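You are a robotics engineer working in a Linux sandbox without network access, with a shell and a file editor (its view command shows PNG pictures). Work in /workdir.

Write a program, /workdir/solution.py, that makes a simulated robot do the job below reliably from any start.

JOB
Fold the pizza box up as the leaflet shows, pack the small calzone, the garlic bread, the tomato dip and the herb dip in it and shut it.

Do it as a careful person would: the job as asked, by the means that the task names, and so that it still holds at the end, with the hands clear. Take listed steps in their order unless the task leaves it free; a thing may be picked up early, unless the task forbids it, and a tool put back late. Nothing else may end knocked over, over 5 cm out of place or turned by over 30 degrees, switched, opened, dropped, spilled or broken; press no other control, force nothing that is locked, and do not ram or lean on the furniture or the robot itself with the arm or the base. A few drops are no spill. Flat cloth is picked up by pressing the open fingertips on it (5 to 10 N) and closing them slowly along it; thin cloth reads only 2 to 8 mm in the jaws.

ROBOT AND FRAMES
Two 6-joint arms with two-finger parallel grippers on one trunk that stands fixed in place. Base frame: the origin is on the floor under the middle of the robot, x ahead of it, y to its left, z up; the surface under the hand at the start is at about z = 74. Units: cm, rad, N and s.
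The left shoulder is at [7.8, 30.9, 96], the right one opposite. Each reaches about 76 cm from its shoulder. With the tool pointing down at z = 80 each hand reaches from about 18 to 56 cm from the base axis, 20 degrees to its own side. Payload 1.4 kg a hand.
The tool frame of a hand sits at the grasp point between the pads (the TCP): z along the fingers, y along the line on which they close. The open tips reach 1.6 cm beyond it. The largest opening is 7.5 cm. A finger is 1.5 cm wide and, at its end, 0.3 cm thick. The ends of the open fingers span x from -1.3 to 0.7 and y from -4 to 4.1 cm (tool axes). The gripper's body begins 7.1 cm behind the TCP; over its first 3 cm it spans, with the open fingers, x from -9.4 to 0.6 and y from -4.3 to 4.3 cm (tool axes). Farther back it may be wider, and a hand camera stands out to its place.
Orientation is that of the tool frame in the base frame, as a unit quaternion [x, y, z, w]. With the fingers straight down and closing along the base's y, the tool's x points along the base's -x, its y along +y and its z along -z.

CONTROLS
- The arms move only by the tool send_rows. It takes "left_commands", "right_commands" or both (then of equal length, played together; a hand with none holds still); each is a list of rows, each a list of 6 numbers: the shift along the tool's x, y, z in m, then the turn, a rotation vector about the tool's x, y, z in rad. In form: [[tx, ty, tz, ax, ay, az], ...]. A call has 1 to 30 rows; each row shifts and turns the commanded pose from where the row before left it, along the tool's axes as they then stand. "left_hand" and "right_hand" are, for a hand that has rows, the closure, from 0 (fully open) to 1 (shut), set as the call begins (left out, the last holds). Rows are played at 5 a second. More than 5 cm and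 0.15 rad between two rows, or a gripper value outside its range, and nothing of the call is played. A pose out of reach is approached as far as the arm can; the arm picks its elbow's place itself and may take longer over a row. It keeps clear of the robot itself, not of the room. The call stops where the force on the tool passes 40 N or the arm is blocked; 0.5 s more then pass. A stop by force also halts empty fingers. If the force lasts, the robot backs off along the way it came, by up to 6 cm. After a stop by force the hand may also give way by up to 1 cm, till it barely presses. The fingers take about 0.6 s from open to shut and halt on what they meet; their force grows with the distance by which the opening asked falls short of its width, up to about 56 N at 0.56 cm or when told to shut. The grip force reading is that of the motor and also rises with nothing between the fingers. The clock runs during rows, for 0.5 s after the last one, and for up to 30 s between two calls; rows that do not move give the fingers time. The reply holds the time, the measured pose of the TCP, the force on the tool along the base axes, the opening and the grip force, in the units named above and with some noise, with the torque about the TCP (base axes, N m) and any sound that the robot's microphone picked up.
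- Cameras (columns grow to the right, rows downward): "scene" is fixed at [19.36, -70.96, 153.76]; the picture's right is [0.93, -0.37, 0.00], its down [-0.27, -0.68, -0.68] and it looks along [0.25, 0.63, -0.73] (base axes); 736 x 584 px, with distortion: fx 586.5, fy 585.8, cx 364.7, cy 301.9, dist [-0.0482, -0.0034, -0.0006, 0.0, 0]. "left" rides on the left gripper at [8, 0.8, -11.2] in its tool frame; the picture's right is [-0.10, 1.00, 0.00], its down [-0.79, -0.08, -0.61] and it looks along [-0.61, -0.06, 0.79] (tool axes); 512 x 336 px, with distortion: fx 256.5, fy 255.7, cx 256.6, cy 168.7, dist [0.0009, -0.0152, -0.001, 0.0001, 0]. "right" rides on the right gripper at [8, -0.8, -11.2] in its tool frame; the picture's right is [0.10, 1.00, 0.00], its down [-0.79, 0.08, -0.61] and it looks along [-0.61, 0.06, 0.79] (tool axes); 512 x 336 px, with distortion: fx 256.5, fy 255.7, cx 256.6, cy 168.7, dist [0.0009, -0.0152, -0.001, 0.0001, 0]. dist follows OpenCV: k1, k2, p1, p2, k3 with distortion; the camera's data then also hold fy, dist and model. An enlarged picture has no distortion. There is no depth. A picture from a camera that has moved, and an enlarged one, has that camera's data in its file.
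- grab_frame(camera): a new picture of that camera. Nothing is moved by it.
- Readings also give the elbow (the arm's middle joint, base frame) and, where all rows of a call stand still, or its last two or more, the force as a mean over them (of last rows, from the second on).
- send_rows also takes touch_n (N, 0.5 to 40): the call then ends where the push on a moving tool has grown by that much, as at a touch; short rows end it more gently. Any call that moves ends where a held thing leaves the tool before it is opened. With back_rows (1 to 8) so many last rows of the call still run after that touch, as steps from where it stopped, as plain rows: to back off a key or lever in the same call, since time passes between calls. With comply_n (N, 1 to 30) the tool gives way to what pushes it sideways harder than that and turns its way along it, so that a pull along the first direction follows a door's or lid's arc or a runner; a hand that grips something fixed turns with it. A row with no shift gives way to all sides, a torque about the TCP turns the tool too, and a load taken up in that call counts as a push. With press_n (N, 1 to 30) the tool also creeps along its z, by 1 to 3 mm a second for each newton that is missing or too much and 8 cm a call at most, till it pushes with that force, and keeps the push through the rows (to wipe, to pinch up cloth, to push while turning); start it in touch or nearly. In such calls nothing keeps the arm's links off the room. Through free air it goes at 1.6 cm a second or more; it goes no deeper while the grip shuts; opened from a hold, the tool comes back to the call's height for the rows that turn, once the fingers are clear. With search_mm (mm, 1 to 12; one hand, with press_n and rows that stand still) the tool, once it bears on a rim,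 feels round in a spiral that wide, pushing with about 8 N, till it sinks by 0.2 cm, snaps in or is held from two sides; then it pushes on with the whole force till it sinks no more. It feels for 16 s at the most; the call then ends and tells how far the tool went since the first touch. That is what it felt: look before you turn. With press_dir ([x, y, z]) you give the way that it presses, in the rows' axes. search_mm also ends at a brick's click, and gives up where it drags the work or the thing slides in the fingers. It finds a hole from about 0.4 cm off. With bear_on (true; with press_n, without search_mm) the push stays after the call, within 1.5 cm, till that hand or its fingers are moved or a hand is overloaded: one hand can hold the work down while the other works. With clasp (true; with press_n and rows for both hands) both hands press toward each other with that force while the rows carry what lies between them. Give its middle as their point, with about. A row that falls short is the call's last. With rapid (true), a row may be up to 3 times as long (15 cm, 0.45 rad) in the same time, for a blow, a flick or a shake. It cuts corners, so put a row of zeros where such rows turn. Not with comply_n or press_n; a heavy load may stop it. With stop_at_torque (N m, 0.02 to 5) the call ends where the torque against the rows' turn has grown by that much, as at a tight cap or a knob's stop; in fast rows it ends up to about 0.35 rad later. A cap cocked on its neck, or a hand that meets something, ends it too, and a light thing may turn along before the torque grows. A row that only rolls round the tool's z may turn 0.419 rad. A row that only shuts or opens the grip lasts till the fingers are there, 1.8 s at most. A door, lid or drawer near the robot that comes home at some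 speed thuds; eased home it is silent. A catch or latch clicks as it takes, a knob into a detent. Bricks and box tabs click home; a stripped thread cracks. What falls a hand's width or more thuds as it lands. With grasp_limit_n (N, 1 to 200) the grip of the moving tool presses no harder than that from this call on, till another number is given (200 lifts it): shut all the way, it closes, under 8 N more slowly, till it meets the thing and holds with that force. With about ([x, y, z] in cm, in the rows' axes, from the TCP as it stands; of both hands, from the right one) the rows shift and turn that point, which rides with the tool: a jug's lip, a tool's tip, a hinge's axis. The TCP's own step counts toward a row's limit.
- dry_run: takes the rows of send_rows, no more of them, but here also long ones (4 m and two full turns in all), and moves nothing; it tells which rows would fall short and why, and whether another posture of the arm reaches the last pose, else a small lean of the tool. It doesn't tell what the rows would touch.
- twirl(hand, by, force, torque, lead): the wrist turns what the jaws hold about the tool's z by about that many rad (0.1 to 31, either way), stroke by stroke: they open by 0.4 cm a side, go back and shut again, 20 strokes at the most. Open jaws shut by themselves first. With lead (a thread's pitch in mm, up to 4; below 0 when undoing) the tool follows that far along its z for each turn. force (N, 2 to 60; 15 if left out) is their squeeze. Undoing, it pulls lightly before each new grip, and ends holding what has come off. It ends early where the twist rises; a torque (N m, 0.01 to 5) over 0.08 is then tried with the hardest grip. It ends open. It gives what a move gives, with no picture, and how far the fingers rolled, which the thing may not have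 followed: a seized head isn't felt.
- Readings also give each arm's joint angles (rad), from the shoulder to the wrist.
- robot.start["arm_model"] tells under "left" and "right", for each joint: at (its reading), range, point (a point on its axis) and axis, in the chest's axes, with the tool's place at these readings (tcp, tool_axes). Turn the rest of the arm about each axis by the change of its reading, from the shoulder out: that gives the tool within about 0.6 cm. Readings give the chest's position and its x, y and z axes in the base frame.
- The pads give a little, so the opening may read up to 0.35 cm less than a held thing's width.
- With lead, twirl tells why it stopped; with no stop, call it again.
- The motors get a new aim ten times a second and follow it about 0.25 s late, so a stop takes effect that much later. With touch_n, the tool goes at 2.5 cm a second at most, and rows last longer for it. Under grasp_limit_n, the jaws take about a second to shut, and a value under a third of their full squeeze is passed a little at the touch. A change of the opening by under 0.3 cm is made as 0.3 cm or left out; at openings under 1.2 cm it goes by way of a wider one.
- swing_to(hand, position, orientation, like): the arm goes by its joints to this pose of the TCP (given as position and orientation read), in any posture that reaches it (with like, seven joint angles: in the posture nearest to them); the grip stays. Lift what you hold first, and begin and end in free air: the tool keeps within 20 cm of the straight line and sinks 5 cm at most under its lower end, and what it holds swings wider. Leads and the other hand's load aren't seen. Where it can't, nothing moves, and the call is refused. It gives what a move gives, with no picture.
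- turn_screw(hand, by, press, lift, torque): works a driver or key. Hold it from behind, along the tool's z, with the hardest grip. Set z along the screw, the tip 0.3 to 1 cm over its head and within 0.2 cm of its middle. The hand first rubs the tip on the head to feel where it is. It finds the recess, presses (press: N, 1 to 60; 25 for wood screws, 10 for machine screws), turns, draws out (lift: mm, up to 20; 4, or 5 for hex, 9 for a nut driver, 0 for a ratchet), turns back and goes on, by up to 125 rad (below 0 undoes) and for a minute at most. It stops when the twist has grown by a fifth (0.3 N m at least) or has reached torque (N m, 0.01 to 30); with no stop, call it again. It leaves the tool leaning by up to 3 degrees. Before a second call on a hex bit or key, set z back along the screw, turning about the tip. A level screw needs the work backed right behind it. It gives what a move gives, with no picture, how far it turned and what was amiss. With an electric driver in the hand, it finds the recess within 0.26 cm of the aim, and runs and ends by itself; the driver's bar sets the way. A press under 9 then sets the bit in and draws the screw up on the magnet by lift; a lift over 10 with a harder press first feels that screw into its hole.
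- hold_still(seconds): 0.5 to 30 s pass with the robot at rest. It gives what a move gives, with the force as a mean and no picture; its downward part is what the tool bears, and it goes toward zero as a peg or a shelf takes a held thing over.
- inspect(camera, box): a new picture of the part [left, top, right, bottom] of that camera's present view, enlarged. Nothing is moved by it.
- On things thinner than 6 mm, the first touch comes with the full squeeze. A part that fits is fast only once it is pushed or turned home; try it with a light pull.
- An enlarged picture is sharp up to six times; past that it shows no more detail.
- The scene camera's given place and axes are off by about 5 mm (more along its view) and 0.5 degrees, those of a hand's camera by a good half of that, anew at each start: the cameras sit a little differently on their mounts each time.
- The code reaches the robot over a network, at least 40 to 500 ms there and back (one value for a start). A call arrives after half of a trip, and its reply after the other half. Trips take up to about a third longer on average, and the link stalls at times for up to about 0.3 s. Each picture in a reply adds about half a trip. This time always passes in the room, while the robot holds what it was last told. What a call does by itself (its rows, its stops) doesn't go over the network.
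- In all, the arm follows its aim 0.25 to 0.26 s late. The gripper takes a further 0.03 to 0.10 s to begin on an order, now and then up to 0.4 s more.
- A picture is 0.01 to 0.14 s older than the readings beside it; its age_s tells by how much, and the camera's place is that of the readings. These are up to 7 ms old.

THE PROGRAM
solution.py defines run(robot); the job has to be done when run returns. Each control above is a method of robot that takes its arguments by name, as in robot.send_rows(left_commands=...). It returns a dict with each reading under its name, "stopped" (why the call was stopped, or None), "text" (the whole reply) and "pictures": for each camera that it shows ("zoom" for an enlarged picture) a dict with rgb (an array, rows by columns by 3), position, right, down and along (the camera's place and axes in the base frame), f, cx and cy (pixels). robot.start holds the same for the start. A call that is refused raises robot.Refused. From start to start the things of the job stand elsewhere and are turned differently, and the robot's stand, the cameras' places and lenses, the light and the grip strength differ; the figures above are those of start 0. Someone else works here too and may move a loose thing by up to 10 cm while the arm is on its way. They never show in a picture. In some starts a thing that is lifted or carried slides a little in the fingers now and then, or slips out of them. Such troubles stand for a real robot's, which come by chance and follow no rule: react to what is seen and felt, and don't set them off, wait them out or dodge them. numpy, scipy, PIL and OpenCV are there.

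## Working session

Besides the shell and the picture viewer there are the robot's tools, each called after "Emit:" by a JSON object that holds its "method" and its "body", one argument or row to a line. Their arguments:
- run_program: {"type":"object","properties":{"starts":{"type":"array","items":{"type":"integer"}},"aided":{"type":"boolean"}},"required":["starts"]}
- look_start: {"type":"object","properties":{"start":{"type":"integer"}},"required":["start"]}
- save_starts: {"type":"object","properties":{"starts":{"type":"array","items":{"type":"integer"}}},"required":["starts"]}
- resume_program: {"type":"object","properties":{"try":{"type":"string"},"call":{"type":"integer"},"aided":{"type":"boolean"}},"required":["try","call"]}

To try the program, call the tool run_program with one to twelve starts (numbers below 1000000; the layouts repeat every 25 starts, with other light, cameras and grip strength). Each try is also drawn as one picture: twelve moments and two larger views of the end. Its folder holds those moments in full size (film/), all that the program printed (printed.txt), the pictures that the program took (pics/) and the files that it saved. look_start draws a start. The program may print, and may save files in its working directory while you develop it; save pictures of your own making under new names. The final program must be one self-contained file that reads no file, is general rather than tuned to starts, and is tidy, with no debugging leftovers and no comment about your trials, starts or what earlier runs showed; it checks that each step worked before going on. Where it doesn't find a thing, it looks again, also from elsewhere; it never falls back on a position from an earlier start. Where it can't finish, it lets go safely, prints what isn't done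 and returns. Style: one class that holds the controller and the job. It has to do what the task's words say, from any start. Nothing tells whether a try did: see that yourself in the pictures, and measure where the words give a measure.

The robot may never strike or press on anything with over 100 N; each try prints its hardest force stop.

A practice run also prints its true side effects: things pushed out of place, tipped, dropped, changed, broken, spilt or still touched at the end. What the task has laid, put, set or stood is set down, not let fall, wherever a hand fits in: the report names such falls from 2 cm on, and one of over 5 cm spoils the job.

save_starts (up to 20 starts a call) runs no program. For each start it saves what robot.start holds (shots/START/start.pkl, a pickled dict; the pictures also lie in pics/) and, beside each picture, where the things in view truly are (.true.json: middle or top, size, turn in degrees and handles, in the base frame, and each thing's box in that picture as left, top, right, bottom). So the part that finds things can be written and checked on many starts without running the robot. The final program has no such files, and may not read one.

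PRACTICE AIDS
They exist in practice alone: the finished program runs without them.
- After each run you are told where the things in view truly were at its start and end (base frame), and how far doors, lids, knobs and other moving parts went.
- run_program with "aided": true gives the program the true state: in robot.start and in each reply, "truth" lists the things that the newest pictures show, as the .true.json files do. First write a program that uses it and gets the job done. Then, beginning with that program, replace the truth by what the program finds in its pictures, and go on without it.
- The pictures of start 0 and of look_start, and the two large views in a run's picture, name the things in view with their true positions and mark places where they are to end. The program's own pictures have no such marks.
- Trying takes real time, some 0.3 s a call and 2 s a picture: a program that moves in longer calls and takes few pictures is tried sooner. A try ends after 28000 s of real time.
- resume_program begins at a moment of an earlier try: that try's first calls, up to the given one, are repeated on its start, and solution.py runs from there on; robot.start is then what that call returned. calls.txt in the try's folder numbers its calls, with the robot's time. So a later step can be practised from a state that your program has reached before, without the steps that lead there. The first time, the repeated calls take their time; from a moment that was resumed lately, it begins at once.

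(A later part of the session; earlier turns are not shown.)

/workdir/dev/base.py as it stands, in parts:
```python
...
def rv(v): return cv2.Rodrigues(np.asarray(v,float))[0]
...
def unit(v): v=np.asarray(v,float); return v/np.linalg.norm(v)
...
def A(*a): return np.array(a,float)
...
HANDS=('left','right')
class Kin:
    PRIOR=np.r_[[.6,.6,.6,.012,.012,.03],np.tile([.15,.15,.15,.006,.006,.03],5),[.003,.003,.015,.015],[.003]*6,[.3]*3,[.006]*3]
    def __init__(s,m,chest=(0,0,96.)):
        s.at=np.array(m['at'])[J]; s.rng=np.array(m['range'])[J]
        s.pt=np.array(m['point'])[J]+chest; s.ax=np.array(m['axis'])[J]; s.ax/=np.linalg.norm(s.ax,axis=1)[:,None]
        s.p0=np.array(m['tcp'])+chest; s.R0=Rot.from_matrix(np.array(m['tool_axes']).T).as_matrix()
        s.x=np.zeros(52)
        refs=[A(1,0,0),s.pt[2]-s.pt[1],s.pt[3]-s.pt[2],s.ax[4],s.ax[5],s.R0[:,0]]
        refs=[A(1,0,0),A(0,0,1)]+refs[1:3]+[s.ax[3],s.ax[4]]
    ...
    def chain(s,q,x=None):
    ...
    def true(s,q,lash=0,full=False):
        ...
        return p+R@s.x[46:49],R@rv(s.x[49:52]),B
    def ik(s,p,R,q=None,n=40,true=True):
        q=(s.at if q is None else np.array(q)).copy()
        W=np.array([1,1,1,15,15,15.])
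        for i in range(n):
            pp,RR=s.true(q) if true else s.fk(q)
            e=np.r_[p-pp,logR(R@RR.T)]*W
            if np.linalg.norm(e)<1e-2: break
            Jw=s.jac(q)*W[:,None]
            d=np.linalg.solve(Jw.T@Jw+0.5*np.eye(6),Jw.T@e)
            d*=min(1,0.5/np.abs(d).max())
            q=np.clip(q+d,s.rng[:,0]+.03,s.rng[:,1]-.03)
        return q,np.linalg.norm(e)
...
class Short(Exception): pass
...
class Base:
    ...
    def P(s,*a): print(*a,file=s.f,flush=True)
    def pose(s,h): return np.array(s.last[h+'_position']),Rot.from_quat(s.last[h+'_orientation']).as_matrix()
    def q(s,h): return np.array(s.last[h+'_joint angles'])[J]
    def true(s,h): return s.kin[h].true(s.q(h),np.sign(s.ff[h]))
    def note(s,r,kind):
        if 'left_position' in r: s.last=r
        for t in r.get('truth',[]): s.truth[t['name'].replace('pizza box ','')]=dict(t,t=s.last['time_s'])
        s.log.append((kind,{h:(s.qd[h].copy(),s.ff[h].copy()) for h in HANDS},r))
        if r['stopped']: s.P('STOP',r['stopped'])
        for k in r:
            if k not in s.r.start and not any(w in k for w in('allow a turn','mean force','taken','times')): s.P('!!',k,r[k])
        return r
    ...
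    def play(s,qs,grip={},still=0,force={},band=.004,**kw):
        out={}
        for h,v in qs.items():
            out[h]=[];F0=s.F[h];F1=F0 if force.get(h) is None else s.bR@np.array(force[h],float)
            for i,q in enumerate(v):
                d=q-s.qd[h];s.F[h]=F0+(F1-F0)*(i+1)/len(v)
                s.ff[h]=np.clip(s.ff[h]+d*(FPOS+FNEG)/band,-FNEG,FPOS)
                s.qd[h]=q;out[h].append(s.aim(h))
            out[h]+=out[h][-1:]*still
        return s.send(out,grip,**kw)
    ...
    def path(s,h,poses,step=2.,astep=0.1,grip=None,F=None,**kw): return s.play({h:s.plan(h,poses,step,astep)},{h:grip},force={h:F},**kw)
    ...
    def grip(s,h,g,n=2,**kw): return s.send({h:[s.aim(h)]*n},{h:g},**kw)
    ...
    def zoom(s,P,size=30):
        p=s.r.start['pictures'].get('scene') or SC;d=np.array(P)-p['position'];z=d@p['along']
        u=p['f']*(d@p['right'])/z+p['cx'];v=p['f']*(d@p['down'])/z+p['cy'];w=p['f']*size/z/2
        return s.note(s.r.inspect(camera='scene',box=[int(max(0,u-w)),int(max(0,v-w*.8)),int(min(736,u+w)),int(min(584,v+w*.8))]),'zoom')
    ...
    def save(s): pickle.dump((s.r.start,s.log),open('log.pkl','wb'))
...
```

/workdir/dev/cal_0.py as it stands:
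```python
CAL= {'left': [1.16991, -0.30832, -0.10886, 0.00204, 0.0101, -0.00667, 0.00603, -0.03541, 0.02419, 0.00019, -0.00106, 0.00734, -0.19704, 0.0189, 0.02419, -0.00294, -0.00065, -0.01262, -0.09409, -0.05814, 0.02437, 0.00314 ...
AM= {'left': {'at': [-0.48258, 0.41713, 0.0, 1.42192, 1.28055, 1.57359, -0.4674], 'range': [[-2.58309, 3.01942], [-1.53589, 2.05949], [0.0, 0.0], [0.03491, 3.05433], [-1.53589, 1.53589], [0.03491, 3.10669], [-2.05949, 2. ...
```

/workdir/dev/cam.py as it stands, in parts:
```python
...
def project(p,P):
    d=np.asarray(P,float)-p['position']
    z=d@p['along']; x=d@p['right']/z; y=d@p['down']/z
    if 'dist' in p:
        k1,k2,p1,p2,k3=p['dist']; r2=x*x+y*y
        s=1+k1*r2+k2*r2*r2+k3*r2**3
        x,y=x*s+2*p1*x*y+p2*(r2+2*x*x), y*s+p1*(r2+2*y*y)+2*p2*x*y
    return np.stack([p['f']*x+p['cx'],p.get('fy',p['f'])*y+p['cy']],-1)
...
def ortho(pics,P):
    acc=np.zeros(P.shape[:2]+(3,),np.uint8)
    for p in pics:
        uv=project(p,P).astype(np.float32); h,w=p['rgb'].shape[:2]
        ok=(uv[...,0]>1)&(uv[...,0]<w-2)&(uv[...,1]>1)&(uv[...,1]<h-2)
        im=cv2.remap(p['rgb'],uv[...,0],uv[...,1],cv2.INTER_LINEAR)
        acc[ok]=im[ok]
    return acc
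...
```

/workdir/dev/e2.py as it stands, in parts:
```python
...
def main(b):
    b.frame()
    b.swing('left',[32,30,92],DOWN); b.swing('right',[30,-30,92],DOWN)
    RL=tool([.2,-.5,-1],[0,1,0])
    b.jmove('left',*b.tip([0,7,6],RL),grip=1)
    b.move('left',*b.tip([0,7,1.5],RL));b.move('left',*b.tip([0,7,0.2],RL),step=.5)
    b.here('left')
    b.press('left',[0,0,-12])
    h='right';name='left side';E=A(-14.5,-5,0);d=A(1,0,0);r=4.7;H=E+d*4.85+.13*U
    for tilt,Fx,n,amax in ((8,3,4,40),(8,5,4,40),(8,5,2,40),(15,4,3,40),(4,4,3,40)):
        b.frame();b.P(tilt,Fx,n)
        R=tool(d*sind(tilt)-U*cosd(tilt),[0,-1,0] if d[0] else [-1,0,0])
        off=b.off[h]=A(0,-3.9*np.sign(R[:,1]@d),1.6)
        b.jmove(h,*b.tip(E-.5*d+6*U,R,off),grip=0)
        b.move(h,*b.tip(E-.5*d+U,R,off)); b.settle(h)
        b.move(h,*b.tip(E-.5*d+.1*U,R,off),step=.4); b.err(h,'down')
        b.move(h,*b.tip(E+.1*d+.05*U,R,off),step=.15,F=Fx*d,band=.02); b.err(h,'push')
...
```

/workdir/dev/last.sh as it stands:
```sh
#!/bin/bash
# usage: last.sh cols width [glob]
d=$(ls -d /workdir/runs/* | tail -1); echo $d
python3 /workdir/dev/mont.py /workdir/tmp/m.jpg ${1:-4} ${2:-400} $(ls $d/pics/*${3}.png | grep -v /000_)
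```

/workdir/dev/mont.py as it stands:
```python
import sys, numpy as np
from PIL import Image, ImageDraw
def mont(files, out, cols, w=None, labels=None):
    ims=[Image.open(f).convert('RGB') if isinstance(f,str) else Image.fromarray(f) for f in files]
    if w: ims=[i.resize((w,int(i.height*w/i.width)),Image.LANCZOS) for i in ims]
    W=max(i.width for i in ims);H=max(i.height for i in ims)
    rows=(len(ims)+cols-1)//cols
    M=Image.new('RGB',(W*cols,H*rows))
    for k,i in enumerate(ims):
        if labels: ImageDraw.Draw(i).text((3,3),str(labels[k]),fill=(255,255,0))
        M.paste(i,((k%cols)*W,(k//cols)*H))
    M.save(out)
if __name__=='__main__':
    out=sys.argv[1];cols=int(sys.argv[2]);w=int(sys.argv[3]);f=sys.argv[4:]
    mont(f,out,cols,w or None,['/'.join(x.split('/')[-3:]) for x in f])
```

Emit:
{"method": "run_program", "body": {
  "starts": [0],
  "aided": true
}}

```text
start 0: the program ran to its end; ended at 17 s after 13 calls; force stops 1, the hardest at 42 N; side effects: pz box is still touched; picture: runs/011_start0/film.png
truly, at the start (base frame, cm): pizza box middle [47.5, -14.2, 74.1], turned -1.0 degrees; small calzone middle [54.0, 33.8, 76.5], turned 142.0 degrees; pizza box inside top [47.5, -14.0, 74.3], turned -1.0 degrees; garlic bread middle [43.7, 42.0, 76.2], turned 142.0 degrees; tomato dip middle [33.7, -41.8, 75.5], turned -107.0 degrees; herb dip middle [56.1, -43.2, 75.5], turned 125.0 degrees; serving board middle [49.4, 37.6, 74.5], turned 52.0 degrees; pizza box left side middle [35.4, -13.9, 74.1], turned to 0.0 degrees (shut 90.0, open 0.0); pizza box left front ear middle [35.1, -26.7, 74.1], turned to -0.0 degrees (shut 90.0, open 0.0); pizza box left back ear middle [35.7, -1.3, 74.1], turned to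 0.0 degrees (shut 90.0, open 0.0); pizza box lid flap middle [48.4, 22.2, 74.1], turned to 0.0 degrees (shut 90.0, open 0.0); pizza box front wall middle [47.2, -26.8, 74.1], turned to -0.0 degrees (shut 90.0, open 0.0); pizza box back wall middle [47.8, -1.6, 74.1], turned to -0.0 degrees (shut 90.0, open 0.0); pizza box wall top middle [47.1, -29.6, 74.1], turned to -0.0 degrees (shut 90.0, open 0.0); pizza box inner wall middle [47.1, -32.4, 74.1], turned to 0.0 degrees (shut 90.0, open 0.0); pizza box left lid wing middle [37.0, 11.1, 74.1], turned to 0.0 degrees (shut 90.0, open 0.0)
truly, at the end (base frame, cm): pizza box middle [48.5, -13.6, 74.1], turned -1.0 degrees; small calzone middle [54.0, 33.8, 76.5], turned 142.0 degrees; pizza box inside top [48.5, -13.4, 74.3], turned -1.0 degrees; garlic bread middle [43.7, 42.0, 76.2], turned 142.0 degrees; tomato dip middle [33.7, -41.8, 75.5], turned -107.0 degrees; herb dip middle [56.1, -43.2, 75.5], turned 125.0 degrees; pizza box back wall middle [48.8, -1.0, 74.2], turned to 0.0 degrees (shut 90.0, open 0.0); pizza box left side middle [36.4, -13.3, 74.2], turned to 0.1 degrees (shut 90.0, open 0.0); pizza box left front ear middle [36.1, -26.0, 74.2], turned to 0.0 degrees (shut 90.0, open 0.0); pizza box left back ear middle [36.8, -0.7, 74.2], turned to 0.1 degrees (shut 90.0, open 0.0); pizza box right back ear middle [60.9, -1.3, 74.2], turned to 0.1 degrees (shut 90.0, open 0.0); pizza box right side middle [60.7, -13.9, 74.2], turned to 0.0 degrees (shut 90.0, open 0.0); pizza box front wall middle [48.2, -26.2, 74.2], turned to 0.2 degrees (shut 90.0, open 0.0); pizza box wall top middle [48.2, -29.0, 74.2], turned to -0.0 degrees (shut 90.0, open 0.0); pizza box lid middle [49.1, 11.1, 74.2], turned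 to -0.0 degrees (shut 90.0, open 0.0); pizza box inner wall middle [48.1, -31.7, 74.2], turned to -0.0 degrees (shut 90.0, open 0.0)
truly, parts that move: pizza box left side turns from 90 (shut) to 0 (open) degrees: 0 at the start, 0 to 0.1 on the way, 0.1 at the end; pizza box left front ear turns from 90 (shut) to 0 (open) degrees: -0 at the start, -0 to -0 on the way, 0 at the end; pizza box left back ear turns from 90 (shut) to 0 (open) degrees: 0 at the start, 0 to 0.1 on the way, 0.1 at the end; pizza box lid flap turns from 90 (shut) to 0 (open) degrees: 0 at the start, 0 to 0 on the way, 0 at the end; pizza box front wall turns from 90 (shut) to 0 (open) degrees: -0 at the start, -0 to 0.2 on the way, 0.2 at the end; pizza box back wall turns from 90 (shut) to 0 (open) degrees: -0 at the start, -0 to 0.1 on the way, 0 at the end; pizza box wall top turns from 90 (shut) to 0 (open) degrees: -0 at the start, -0 to -0 on the way, -0 at the end; pizza box inner wall turns from 90 (shut) to 0 (open) degrees: 0 at the start, 0 to 0 on the way, -0 at the end
```

```bash
cd /workdir; dev/last.sh 4 380 2>/dev/null; cat $(ls -d runs/* | tail -1)/log.txt
```

```text
/workdir/runs/011_start0
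8 3 4
STOP stopped in row 1 (right hand): the force on the tool passed its limit at 42 N (the readings are from after the stop) (hand on the other arm); the commanded pose is now the measured one
!! stops so far 1, the hardest at 42 N
!! stopped in row 1 (right hand) the force on the tool passed its limit at 42 N (the readings are from after the stop) (hand on the other arm); the commanded pose is now the measured one
SHORT stopped
```

```bash
cd /workdir; python3 - <<'E'
import sys; sys.path.insert(0,'dev')
from base import *
from cam import *
from cal_0 import *
from mont import mont
G=pickle.load(open('runs/004_start0/grip.pkl','rb'))
K=Kin(AM['right']);K.x=np.array(CAL['right'])
ims=[];s=20
def view(pic,o,ex,ez,xr,zr):
    X,Z=np.meshgrid(np.arange(*xr,1/s),np.arange(*zr,1/s))
    im=ortho([pic],o+X[...,None]*ex+Z[...,None]*ez)
    im=(255*(im/255.)**.6).astype(np.uint8)
    for x in range(xr[0],xr[1],2):
        cv2.putText(im,str(x),((x-xr[0])*s-6,10),0,.35,(0,0,255))
        for z in range(zr[0],zr[1],2): cv2.circle(im,((x-xr[0])*s,(z-zr[0])*s),1,(0,0,255),-1)
    for z in range(zr[0],zr[1],2): cv2.putText(im,str(z),(0,(z-zr[0])*s+4),0,.35,(0,0,255))
    ims.append(im)
r,z=G[1];q=np.array(r['right_joint angles'])[J];p,R=K.true(q)
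view(z['pictures']['zoom'],p-R[:,1]*3.9,R[:,0],R[:,2],(-16,14),(-28,4))
view(z['pictures']['zoom'],p,R[:,0],R[:,2],(-16,14),(-28,4))
r,z=G[0];q=np.array(r['right_joint angles'])[J];p,R=K.true(q)
view(z['pictures']['zoom'],p+R[:,0]*.4,R[:,1],R[:,2],(-16,14),(-28,4))
mont(ims,'tmp/m.jpg',3)
p,R,F,P=K.chain(K.at)
print((P-p)@R); print([ (F[i].T@(P[i+1]-P[i])).round(2) for i in range(5)])
E
```

```text
[[ 23.84 -14.78  10.04]
 [ 22.04 -13.79   5.98]
 [ 17.86 -11.14 -19.95]
 [ -4.34   0.13 -24.03]
 [ -7.92   1.78 -16.64]
 [ -4.4   -0.   -13.1 ]]
[array([1.77, 0.92, 4.09]), array([26.01,  4.55,  0.  ]), array([ 8.66, 23.69,  0.  ]), array([ 2.7 ,  7.94, -0.01]), array([0.06, 3.53, 3.95])]
```

View /workdir/tmp/m.jpg

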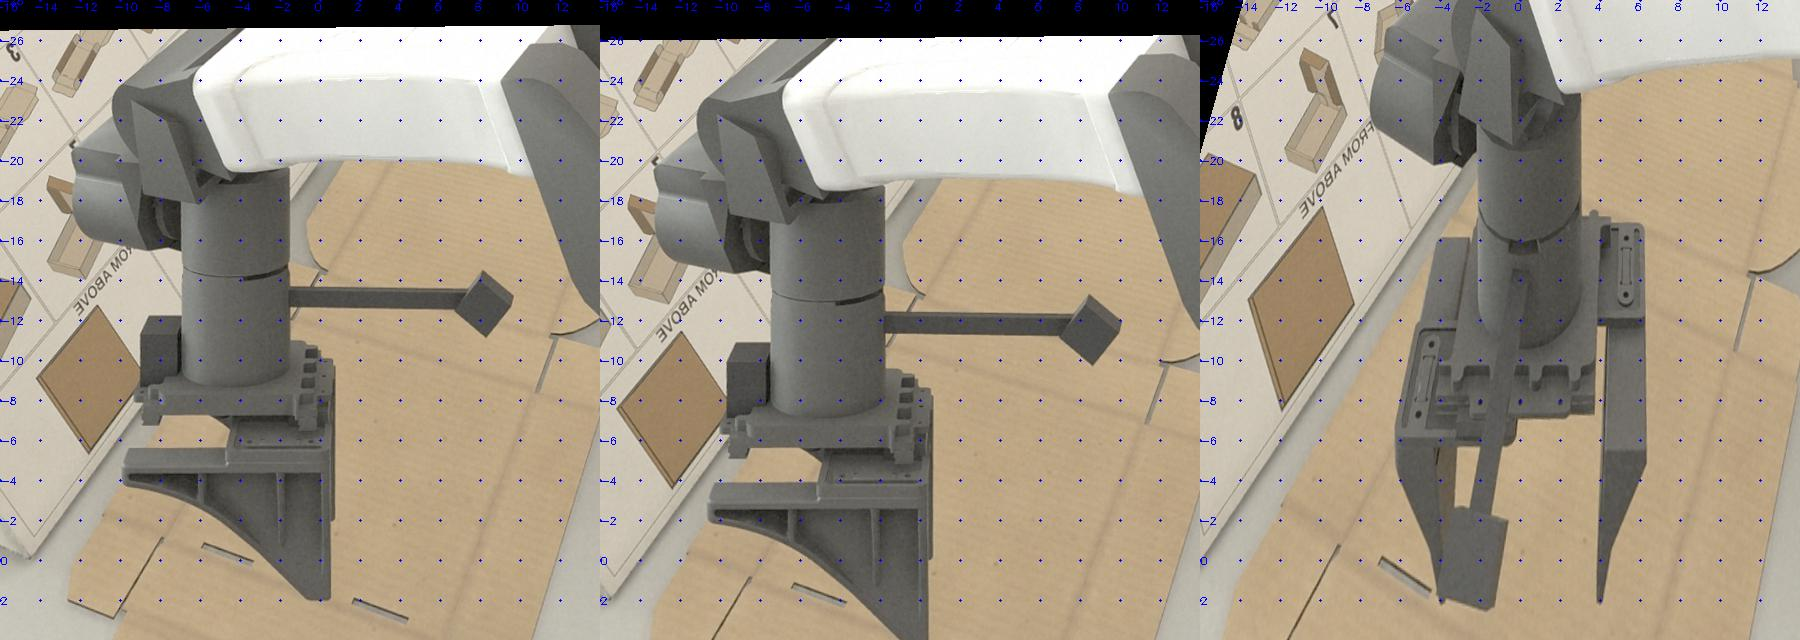

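```bash
cd /workdir
python3 - <<'E'
s=open('dev/base.py').read()
s=s.replace("    def ik(s,p,R,","""    def spheres(s,q,width):
        p,R,F,P=s.chain(q,s.x);out=[]
        def rod(a,b,r,n): out.append(np.c_[np.linspace(a,b,n),np.full(n,r)])
        ax=F[2][:,2];fore=rv(ax*.24)@unit(P[3]-P[2])
        rod(P[1],P[2],4.3,7);rod(P[2]-ax*1.5,P[2]+ax*1.5,5,2);rod(P[3]-fore*21,P[3]-fore*18,5,2);rod(P[3]-fore*15,P[3],3.8,6)
        rod(P[3]-ax*1.5,P[3]+ax*1.5,3.9,2)
        w=p+R@A(-4.4,0,-16.65);o=unit(P[4]-w)
        rod(w+o*4.5,w+o*7.5,3.8,2);rod((P[3]+P[4])/2,P[4],3.8,1)
        H=hand_spheres(width);out.append(np.c_[p+H[:,:3]@R.T,H[:,3]])
        return np.vstack(out)
    def ik(s,p,R,""")
s=s.replace("class Kin:","""FINGER=A((0,1.3,.3),(0,.5,.35),(-1.2,.5,.35),(0,-.5,.4),(-1.2,-.5,.4),(-2.4,-.5,.4),(-.1,-1.8,.65),(-1.8,-1.8,.65),(-3.5,-1.8,.65),
 (-.3,-3.2,.95),(-2.2,-3.2,.95),(-4,-3.2,.95),(-5.7,-3.5,.95),(-.5,-5,1.4),(-2.5,-5,1.4),(-4.5,-5,1.4),(-6.7,-4.7,1.4),(-8.8,-4.8,1.4))
PALM=A(*[(x,y,-7.5,1.7) for x in(-8,-5.6,-3.2,-.8) for y in(-3,0,3)],*[(-4.4,0,z,3.1) for z in(-10.5,-13.5,-16.5)],(-8.3,0,-10.5,2),(1,0,-11.7,1),(3.3,0,-11.7,1),(5.6,0,-11.7,1),(8.6,0,-11.7,2.4))
def hand_spheres(width):
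    f=[np.c_[FINGER[:,0],k*(width/2+FINGER[:,2]*.8),FINGER[:,1],FINGER[:,2]] for k in(1,-1)]
    return np.vstack([PALM]+f)
def gap(a,b): return (np.linalg.norm(a[:,None,:3]-b[None,:,:3],axis=2)-a[:,3:]-b[:,3]).min()
def gap_body(a):
    a=a[3:];return (np.linalg.norm(np.maximum(np.abs(a[:,:3]-[0,0,86])-[16.7,46,2],0),axis=1)-a[:,3]).min()
class Kin:""")
s=s.replace("        out={}\n        for h,v in qs.items():\n","""        out={}
        w={h:s.last[h+'_grip_width'] if grip.get(h) is None else 7.5*(1-grip[h]) for h in HANDS}
        for i in range(max(map(len,qs.values()))):
            S=[s.kin[h].spheres(qs[h][min(i,len(qs[h])-1)] if h in qs else s.q(h),w[h]) for h in HANDS]
            if gap(*S)<.7: raise Short('arms %.1f row %d'%(gap(*S),i))
        for h,v in qs.items():
""")
open('dev/base.py','w').write(s)
import sys; sys.path.insert(0,'dev')
from base import *
from cam import *
from cal_0 import *
from PIL import Image
st,log=pickle.load(open('runs/011_start0/log.pkl','rb'))
r=[x[2] for x in log if 'left_position' in x[2]][-1];pic=log[-1][2]['pictures']['scene'];im=cv2.resize(pic['rgb'],None,fx=1.5,fy=1.5);S=[]
for h in HANDS:
    K=Kin(AM[h]);K.x=np.array(CAL[h]);sp=K.spheres(np.array(r[h+'_joint angles'])[J],r[h+'_grip_width']);S.append(sp)
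    for c in sp: cv2.circle(im,tuple((project(pic,c[:3])*1.5).astype(int).tolist()),int(1.5*c[3]*pic['f']/((c[:3]-pic['position'])@pic['along'])),(0,255,0) if h=='left' else (255,0,0),1)
print(gap(*S),[gap_body(a) for a in S]);Image.fromarray(im[:760,:800]).save('tmp/m.jpg')
E
sed -i 's/RL=tool(\[.2,-.5,-1\],\[0,1,0\])/RL=tool([.1,-.8,-1],[-1,0,0])/; s/\[0,7,/[1,8,/g; s/E=A(-14.5,-5,0)/E=A(-14.5,-7,0)/' dev/e2.py
cat dev/base.py dev/cal_0.py dev/e2.py > solution.py
```

```text
-0.6113966205155916 [np.float64(11.060558267590505), np.float64(12.960473091307934)]
```

View /workdir/tmp/m.jpg

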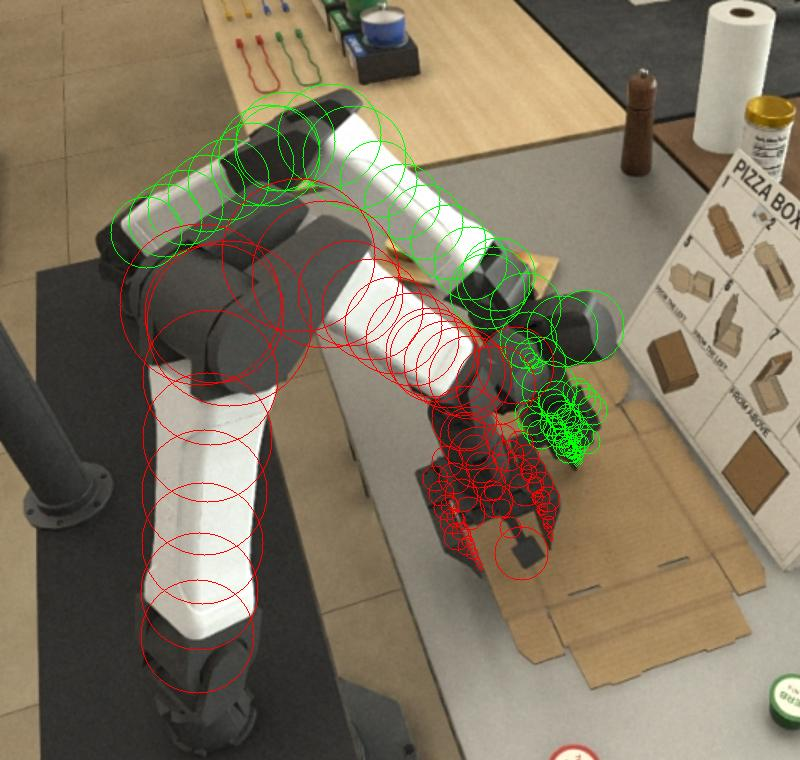

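Emit:
{"method": "run_program", "body": {
  "starts": [0],
  "aided": true
}}

```text
start 0: the program ran to its end; ended at 68 s after 61 calls; force stops 0; side effects: pz box is still touched; picture: runs/012_start0/film.png
truly, at the start (base frame, cm): pizza box middle [47.5, -14.2, 74.1], turned -1.0 degrees; small calzone middle [54.0, 33.8, 76.5], turned 142.0 degrees; pizza box inside top [47.5, -14.0, 74.3], turned -1.0 degrees; garlic bread middle [43.7, 42.0, 76.2], turned 142.0 degrees; tomato dip middle [33.7, -41.8, 75.5], turned -107.0 degrees; herb dip middle [56.1, -43.2, 75.5], turned 125.0 degrees; serving board middle [49.4, 37.6, 74.5], turned 52.0 degrees; pizza box left side middle [35.4, -13.9, 74.1], turned to 0.0 degrees (shut 90.0, open 0.0); pizza box left front ear middle [35.1, -26.7, 74.1], turned to -0.0 degrees (shut 90.0, open 0.0); pizza box left back ear middle [35.7, -1.3, 74.1], turned to 0.0 degrees (shut 90.0, open 0.0); pizza box lid flap middle [48.4, 22.2, 74.1], turned to 0.0 degrees (shut 90.0, open 0.0); pizza box front wall middle [47.2, -26.8, 74.1], turned to -0.0 degrees (shut 90.0, open 0.0); pizza box back wall middle [47.8, -1.6, 74.1], turned to -0.0 degrees (shut 90.0, open 0.0); pizza box wall top middle [47.1, -29.6, 74.1], turned to -0.0 degrees (shut 90.0, open 0.0); pizza box inner wall middle [47.1, -32.4, 74.1], turned to 0.0 degrees (shut 90.0, open 0.0); pizza box left lid wing middle [37.0, 11.1, 74.1], turned to 0.0 degrees (shut 90.0, open 0.0)
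truly, at the end (base frame, cm): pizza box middle [48.7, -14.2, 74.1], turned 4.0 degrees; small calzone middle [54.0, 33.8, 76.5], turned 142.0 degrees; pizza box inside top [48.7, -14.0, 74.3], turned 4.0 degrees; garlic bread middle [43.7, 42.0, 76.2], turned 142.0 degrees; tomato dip middle [33.7, -41.8, 75.5], turned -107.0 degrees; herb dip middle [56.1, -43.2, 75.5], turned 125.0 degrees; pizza box back wall middle [47.9, -1.6, 74.2], turned to 0.0 degrees (shut 90.0, open 0.0); pizza box left front ear middle [37.5, -27.7, 74.2], turned to 0.5 degrees (shut 90.0, open 0.0); pizza box left side middle [36.6, -14.9, 74.2], turned to 0.6 degrees (shut 90.0, open 0.0); pizza box right back ear middle [60.0, -0.9, 74.2], turned to 1.2 degrees (shut 90.0, open 0.0); pizza box left back ear middle [35.9, -2.4, 74.2], turned to 1.2 degrees (shut 90.0, open 0.0); pizza box front wall middle [49.5, -26.8, 74.2], turned to 0.1 degrees (shut 90.0, open 0.0); pizza box right side middle [60.8, -13.4, 74.2], turned to 0.1 degrees (shut 90.0, open 0.0); pizza box wall top middle [49.7, -29.6, 74.2], turned to -0.1 degrees (shut 90.0, open 0.0); pizza box lid middle [47.2, 10.5, 74.2], turned to -0.1 degrees (shut 90.0, open 0.0); pizza box inner wall middle [49.9, -32.3, 74.2], turned to -0.1 degrees (shut 90.0, open 0.0)
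truly, parts that move: pizza box left side turns from 90 (shut) to 0 (open) degrees: 0 at the start, 0 to 0.9 on the way, 0.6 at the end; pizza box left front ear turns from 90 (shut) to 0 (open) degrees: -0 at the start, -0 to 0.5 on the way, 0.5 at the end; pizza box left back ear turns from 90 (shut) to 0 (open) degrees: 0 at the start, 0 to 1.3 on the way, 1.2 at the end; pizza box lid flap turns from 90 (shut) to 0 (open) degrees: 0 at the start, 0 to 0 on the way, 0 at the end; pizza box front wall turns from 90 (shut) to 0 (open) degrees: -0 at the start, -0 to 0.1 on the way, 0.1 at the end; pizza box back wall turns from 90 (shut) to 0 (open) degrees: -0 at the start, -0 to 0.1 on the way, 0 at the end; pizza box wall top turns from 90 (shut) to 0 (open) degrees: -0 at the start, -0.1 to -0 on the way, -0.1 at the end; pizza box inner wall turns from 90 (shut) to 0 (open) degrees: 0 at the start, -0.1 to 0 on the way, -0.1 at the end
```

```bash
cd /workdir; cat $(ls -d runs/* | tail -1)/log.txt
```

```text
8 3 4
down [-15.28  -7.15   0.08] F [0.7, -0.2, 4.3]  box [47.5, -14.2, 74.1] -1 0
push [-14.3   -6.99   0.09] F [-4.3, -2.3, 1.4]  box [47.6, -14.2, 74.1] -1 0
lift [-11.33  -6.34   3.19] F [-1.1, 0.0, -1.2] ls=0.9
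back [-15.47  -7.18   3.97] F [1.3, 0.7, -1.2] ls=0.9
8 5 4
down [-15.38  -7.31   0.08] F [-0.7, 0.0, 4.2] ls=0.9
push [-14.14  -7.     0.11] F [-7.8, -0.1, 2.3] ls=0.9 box [47.7, -14.2, 74.1] -1 0
lift [-10.12  -5.84   3.78] F [0.3, 0.2, -0.9] lbe=1.3 rbe=1.3 box [47.9, -14.3, 74.1] 0 0
back [-15.39  -7.09   3.97] F [1.7, 0.8, -0.2] lbe=1.3 rbe=1.3
8 5 2
down [-15.38  -7.13   0.08] F [0.8, 1.0, 8.0] lbe=1.3 rbe=1.3
push [-14.1   -7.06   0.1 ] F [-7.4, -2.1, 2.2] lbe=1.3 rbe=1.3 box [48.0, -14.2, 74.1] 1 0
lift [-9.49 -5.72  3.94] F [-1.0, 0.5, -1.1] ls=0.8 lbe=1.2 rbe=1.3 box [48.3, -14.2, 74.1] 2 0
back [-15.33  -7.26   4.02] F [2.0, 0.9, -1.2] ls=0.8 lbe=1.2 rbe=1.3
15 4 3
down [-15.41  -7.14   0.09] F [-1.1, 0.4, 6.5] ls=0.8 lbe=1.2 rbe=1.3
push [-14.11  -7.07   0.19] F [-4.0, -0.6, 1.3] ls=0.6 lbe=1.2 rbe=1.2 box [48.4, -14.2, 74.1] 2 0
lift [-10.5   -6.11   4.01] F [-0.7, -0.6, -0.6] ls=0.9 lbe=1.2 rbe=1.2 box [48.5, -14.2, 74.1] 3 0
back [-15.41  -7.12   3.98] F [1.5, 1.1, -1.1] ls=0.9 lbe=1.2 rbe=1.2
4 4 3
down [-15.54  -7.22   0.04] F [-0.4, 0.2, 6.7] ls=0.9 lbe=1.2 rbe=1.2
push [-14.23  -7.12   0.09] F [-5.5, -1.9, 2.3] ls=0.8 lbe=1.2 rbe=1.2 box [48.6, -14.2, 74.1] 3 0
lift [-10.05  -6.11   3.46] F [-0.5, -0.3, -1.5] ls=0.6 lbe=1.2 rbe=1.2 box [48.7, -14.2, 74.1] 4 0
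back [-14.54  -6.96   3.8 ] F [2.2, 0.2, -0.6] ls=0.6 lbe=1.2 rbe=1.2
```

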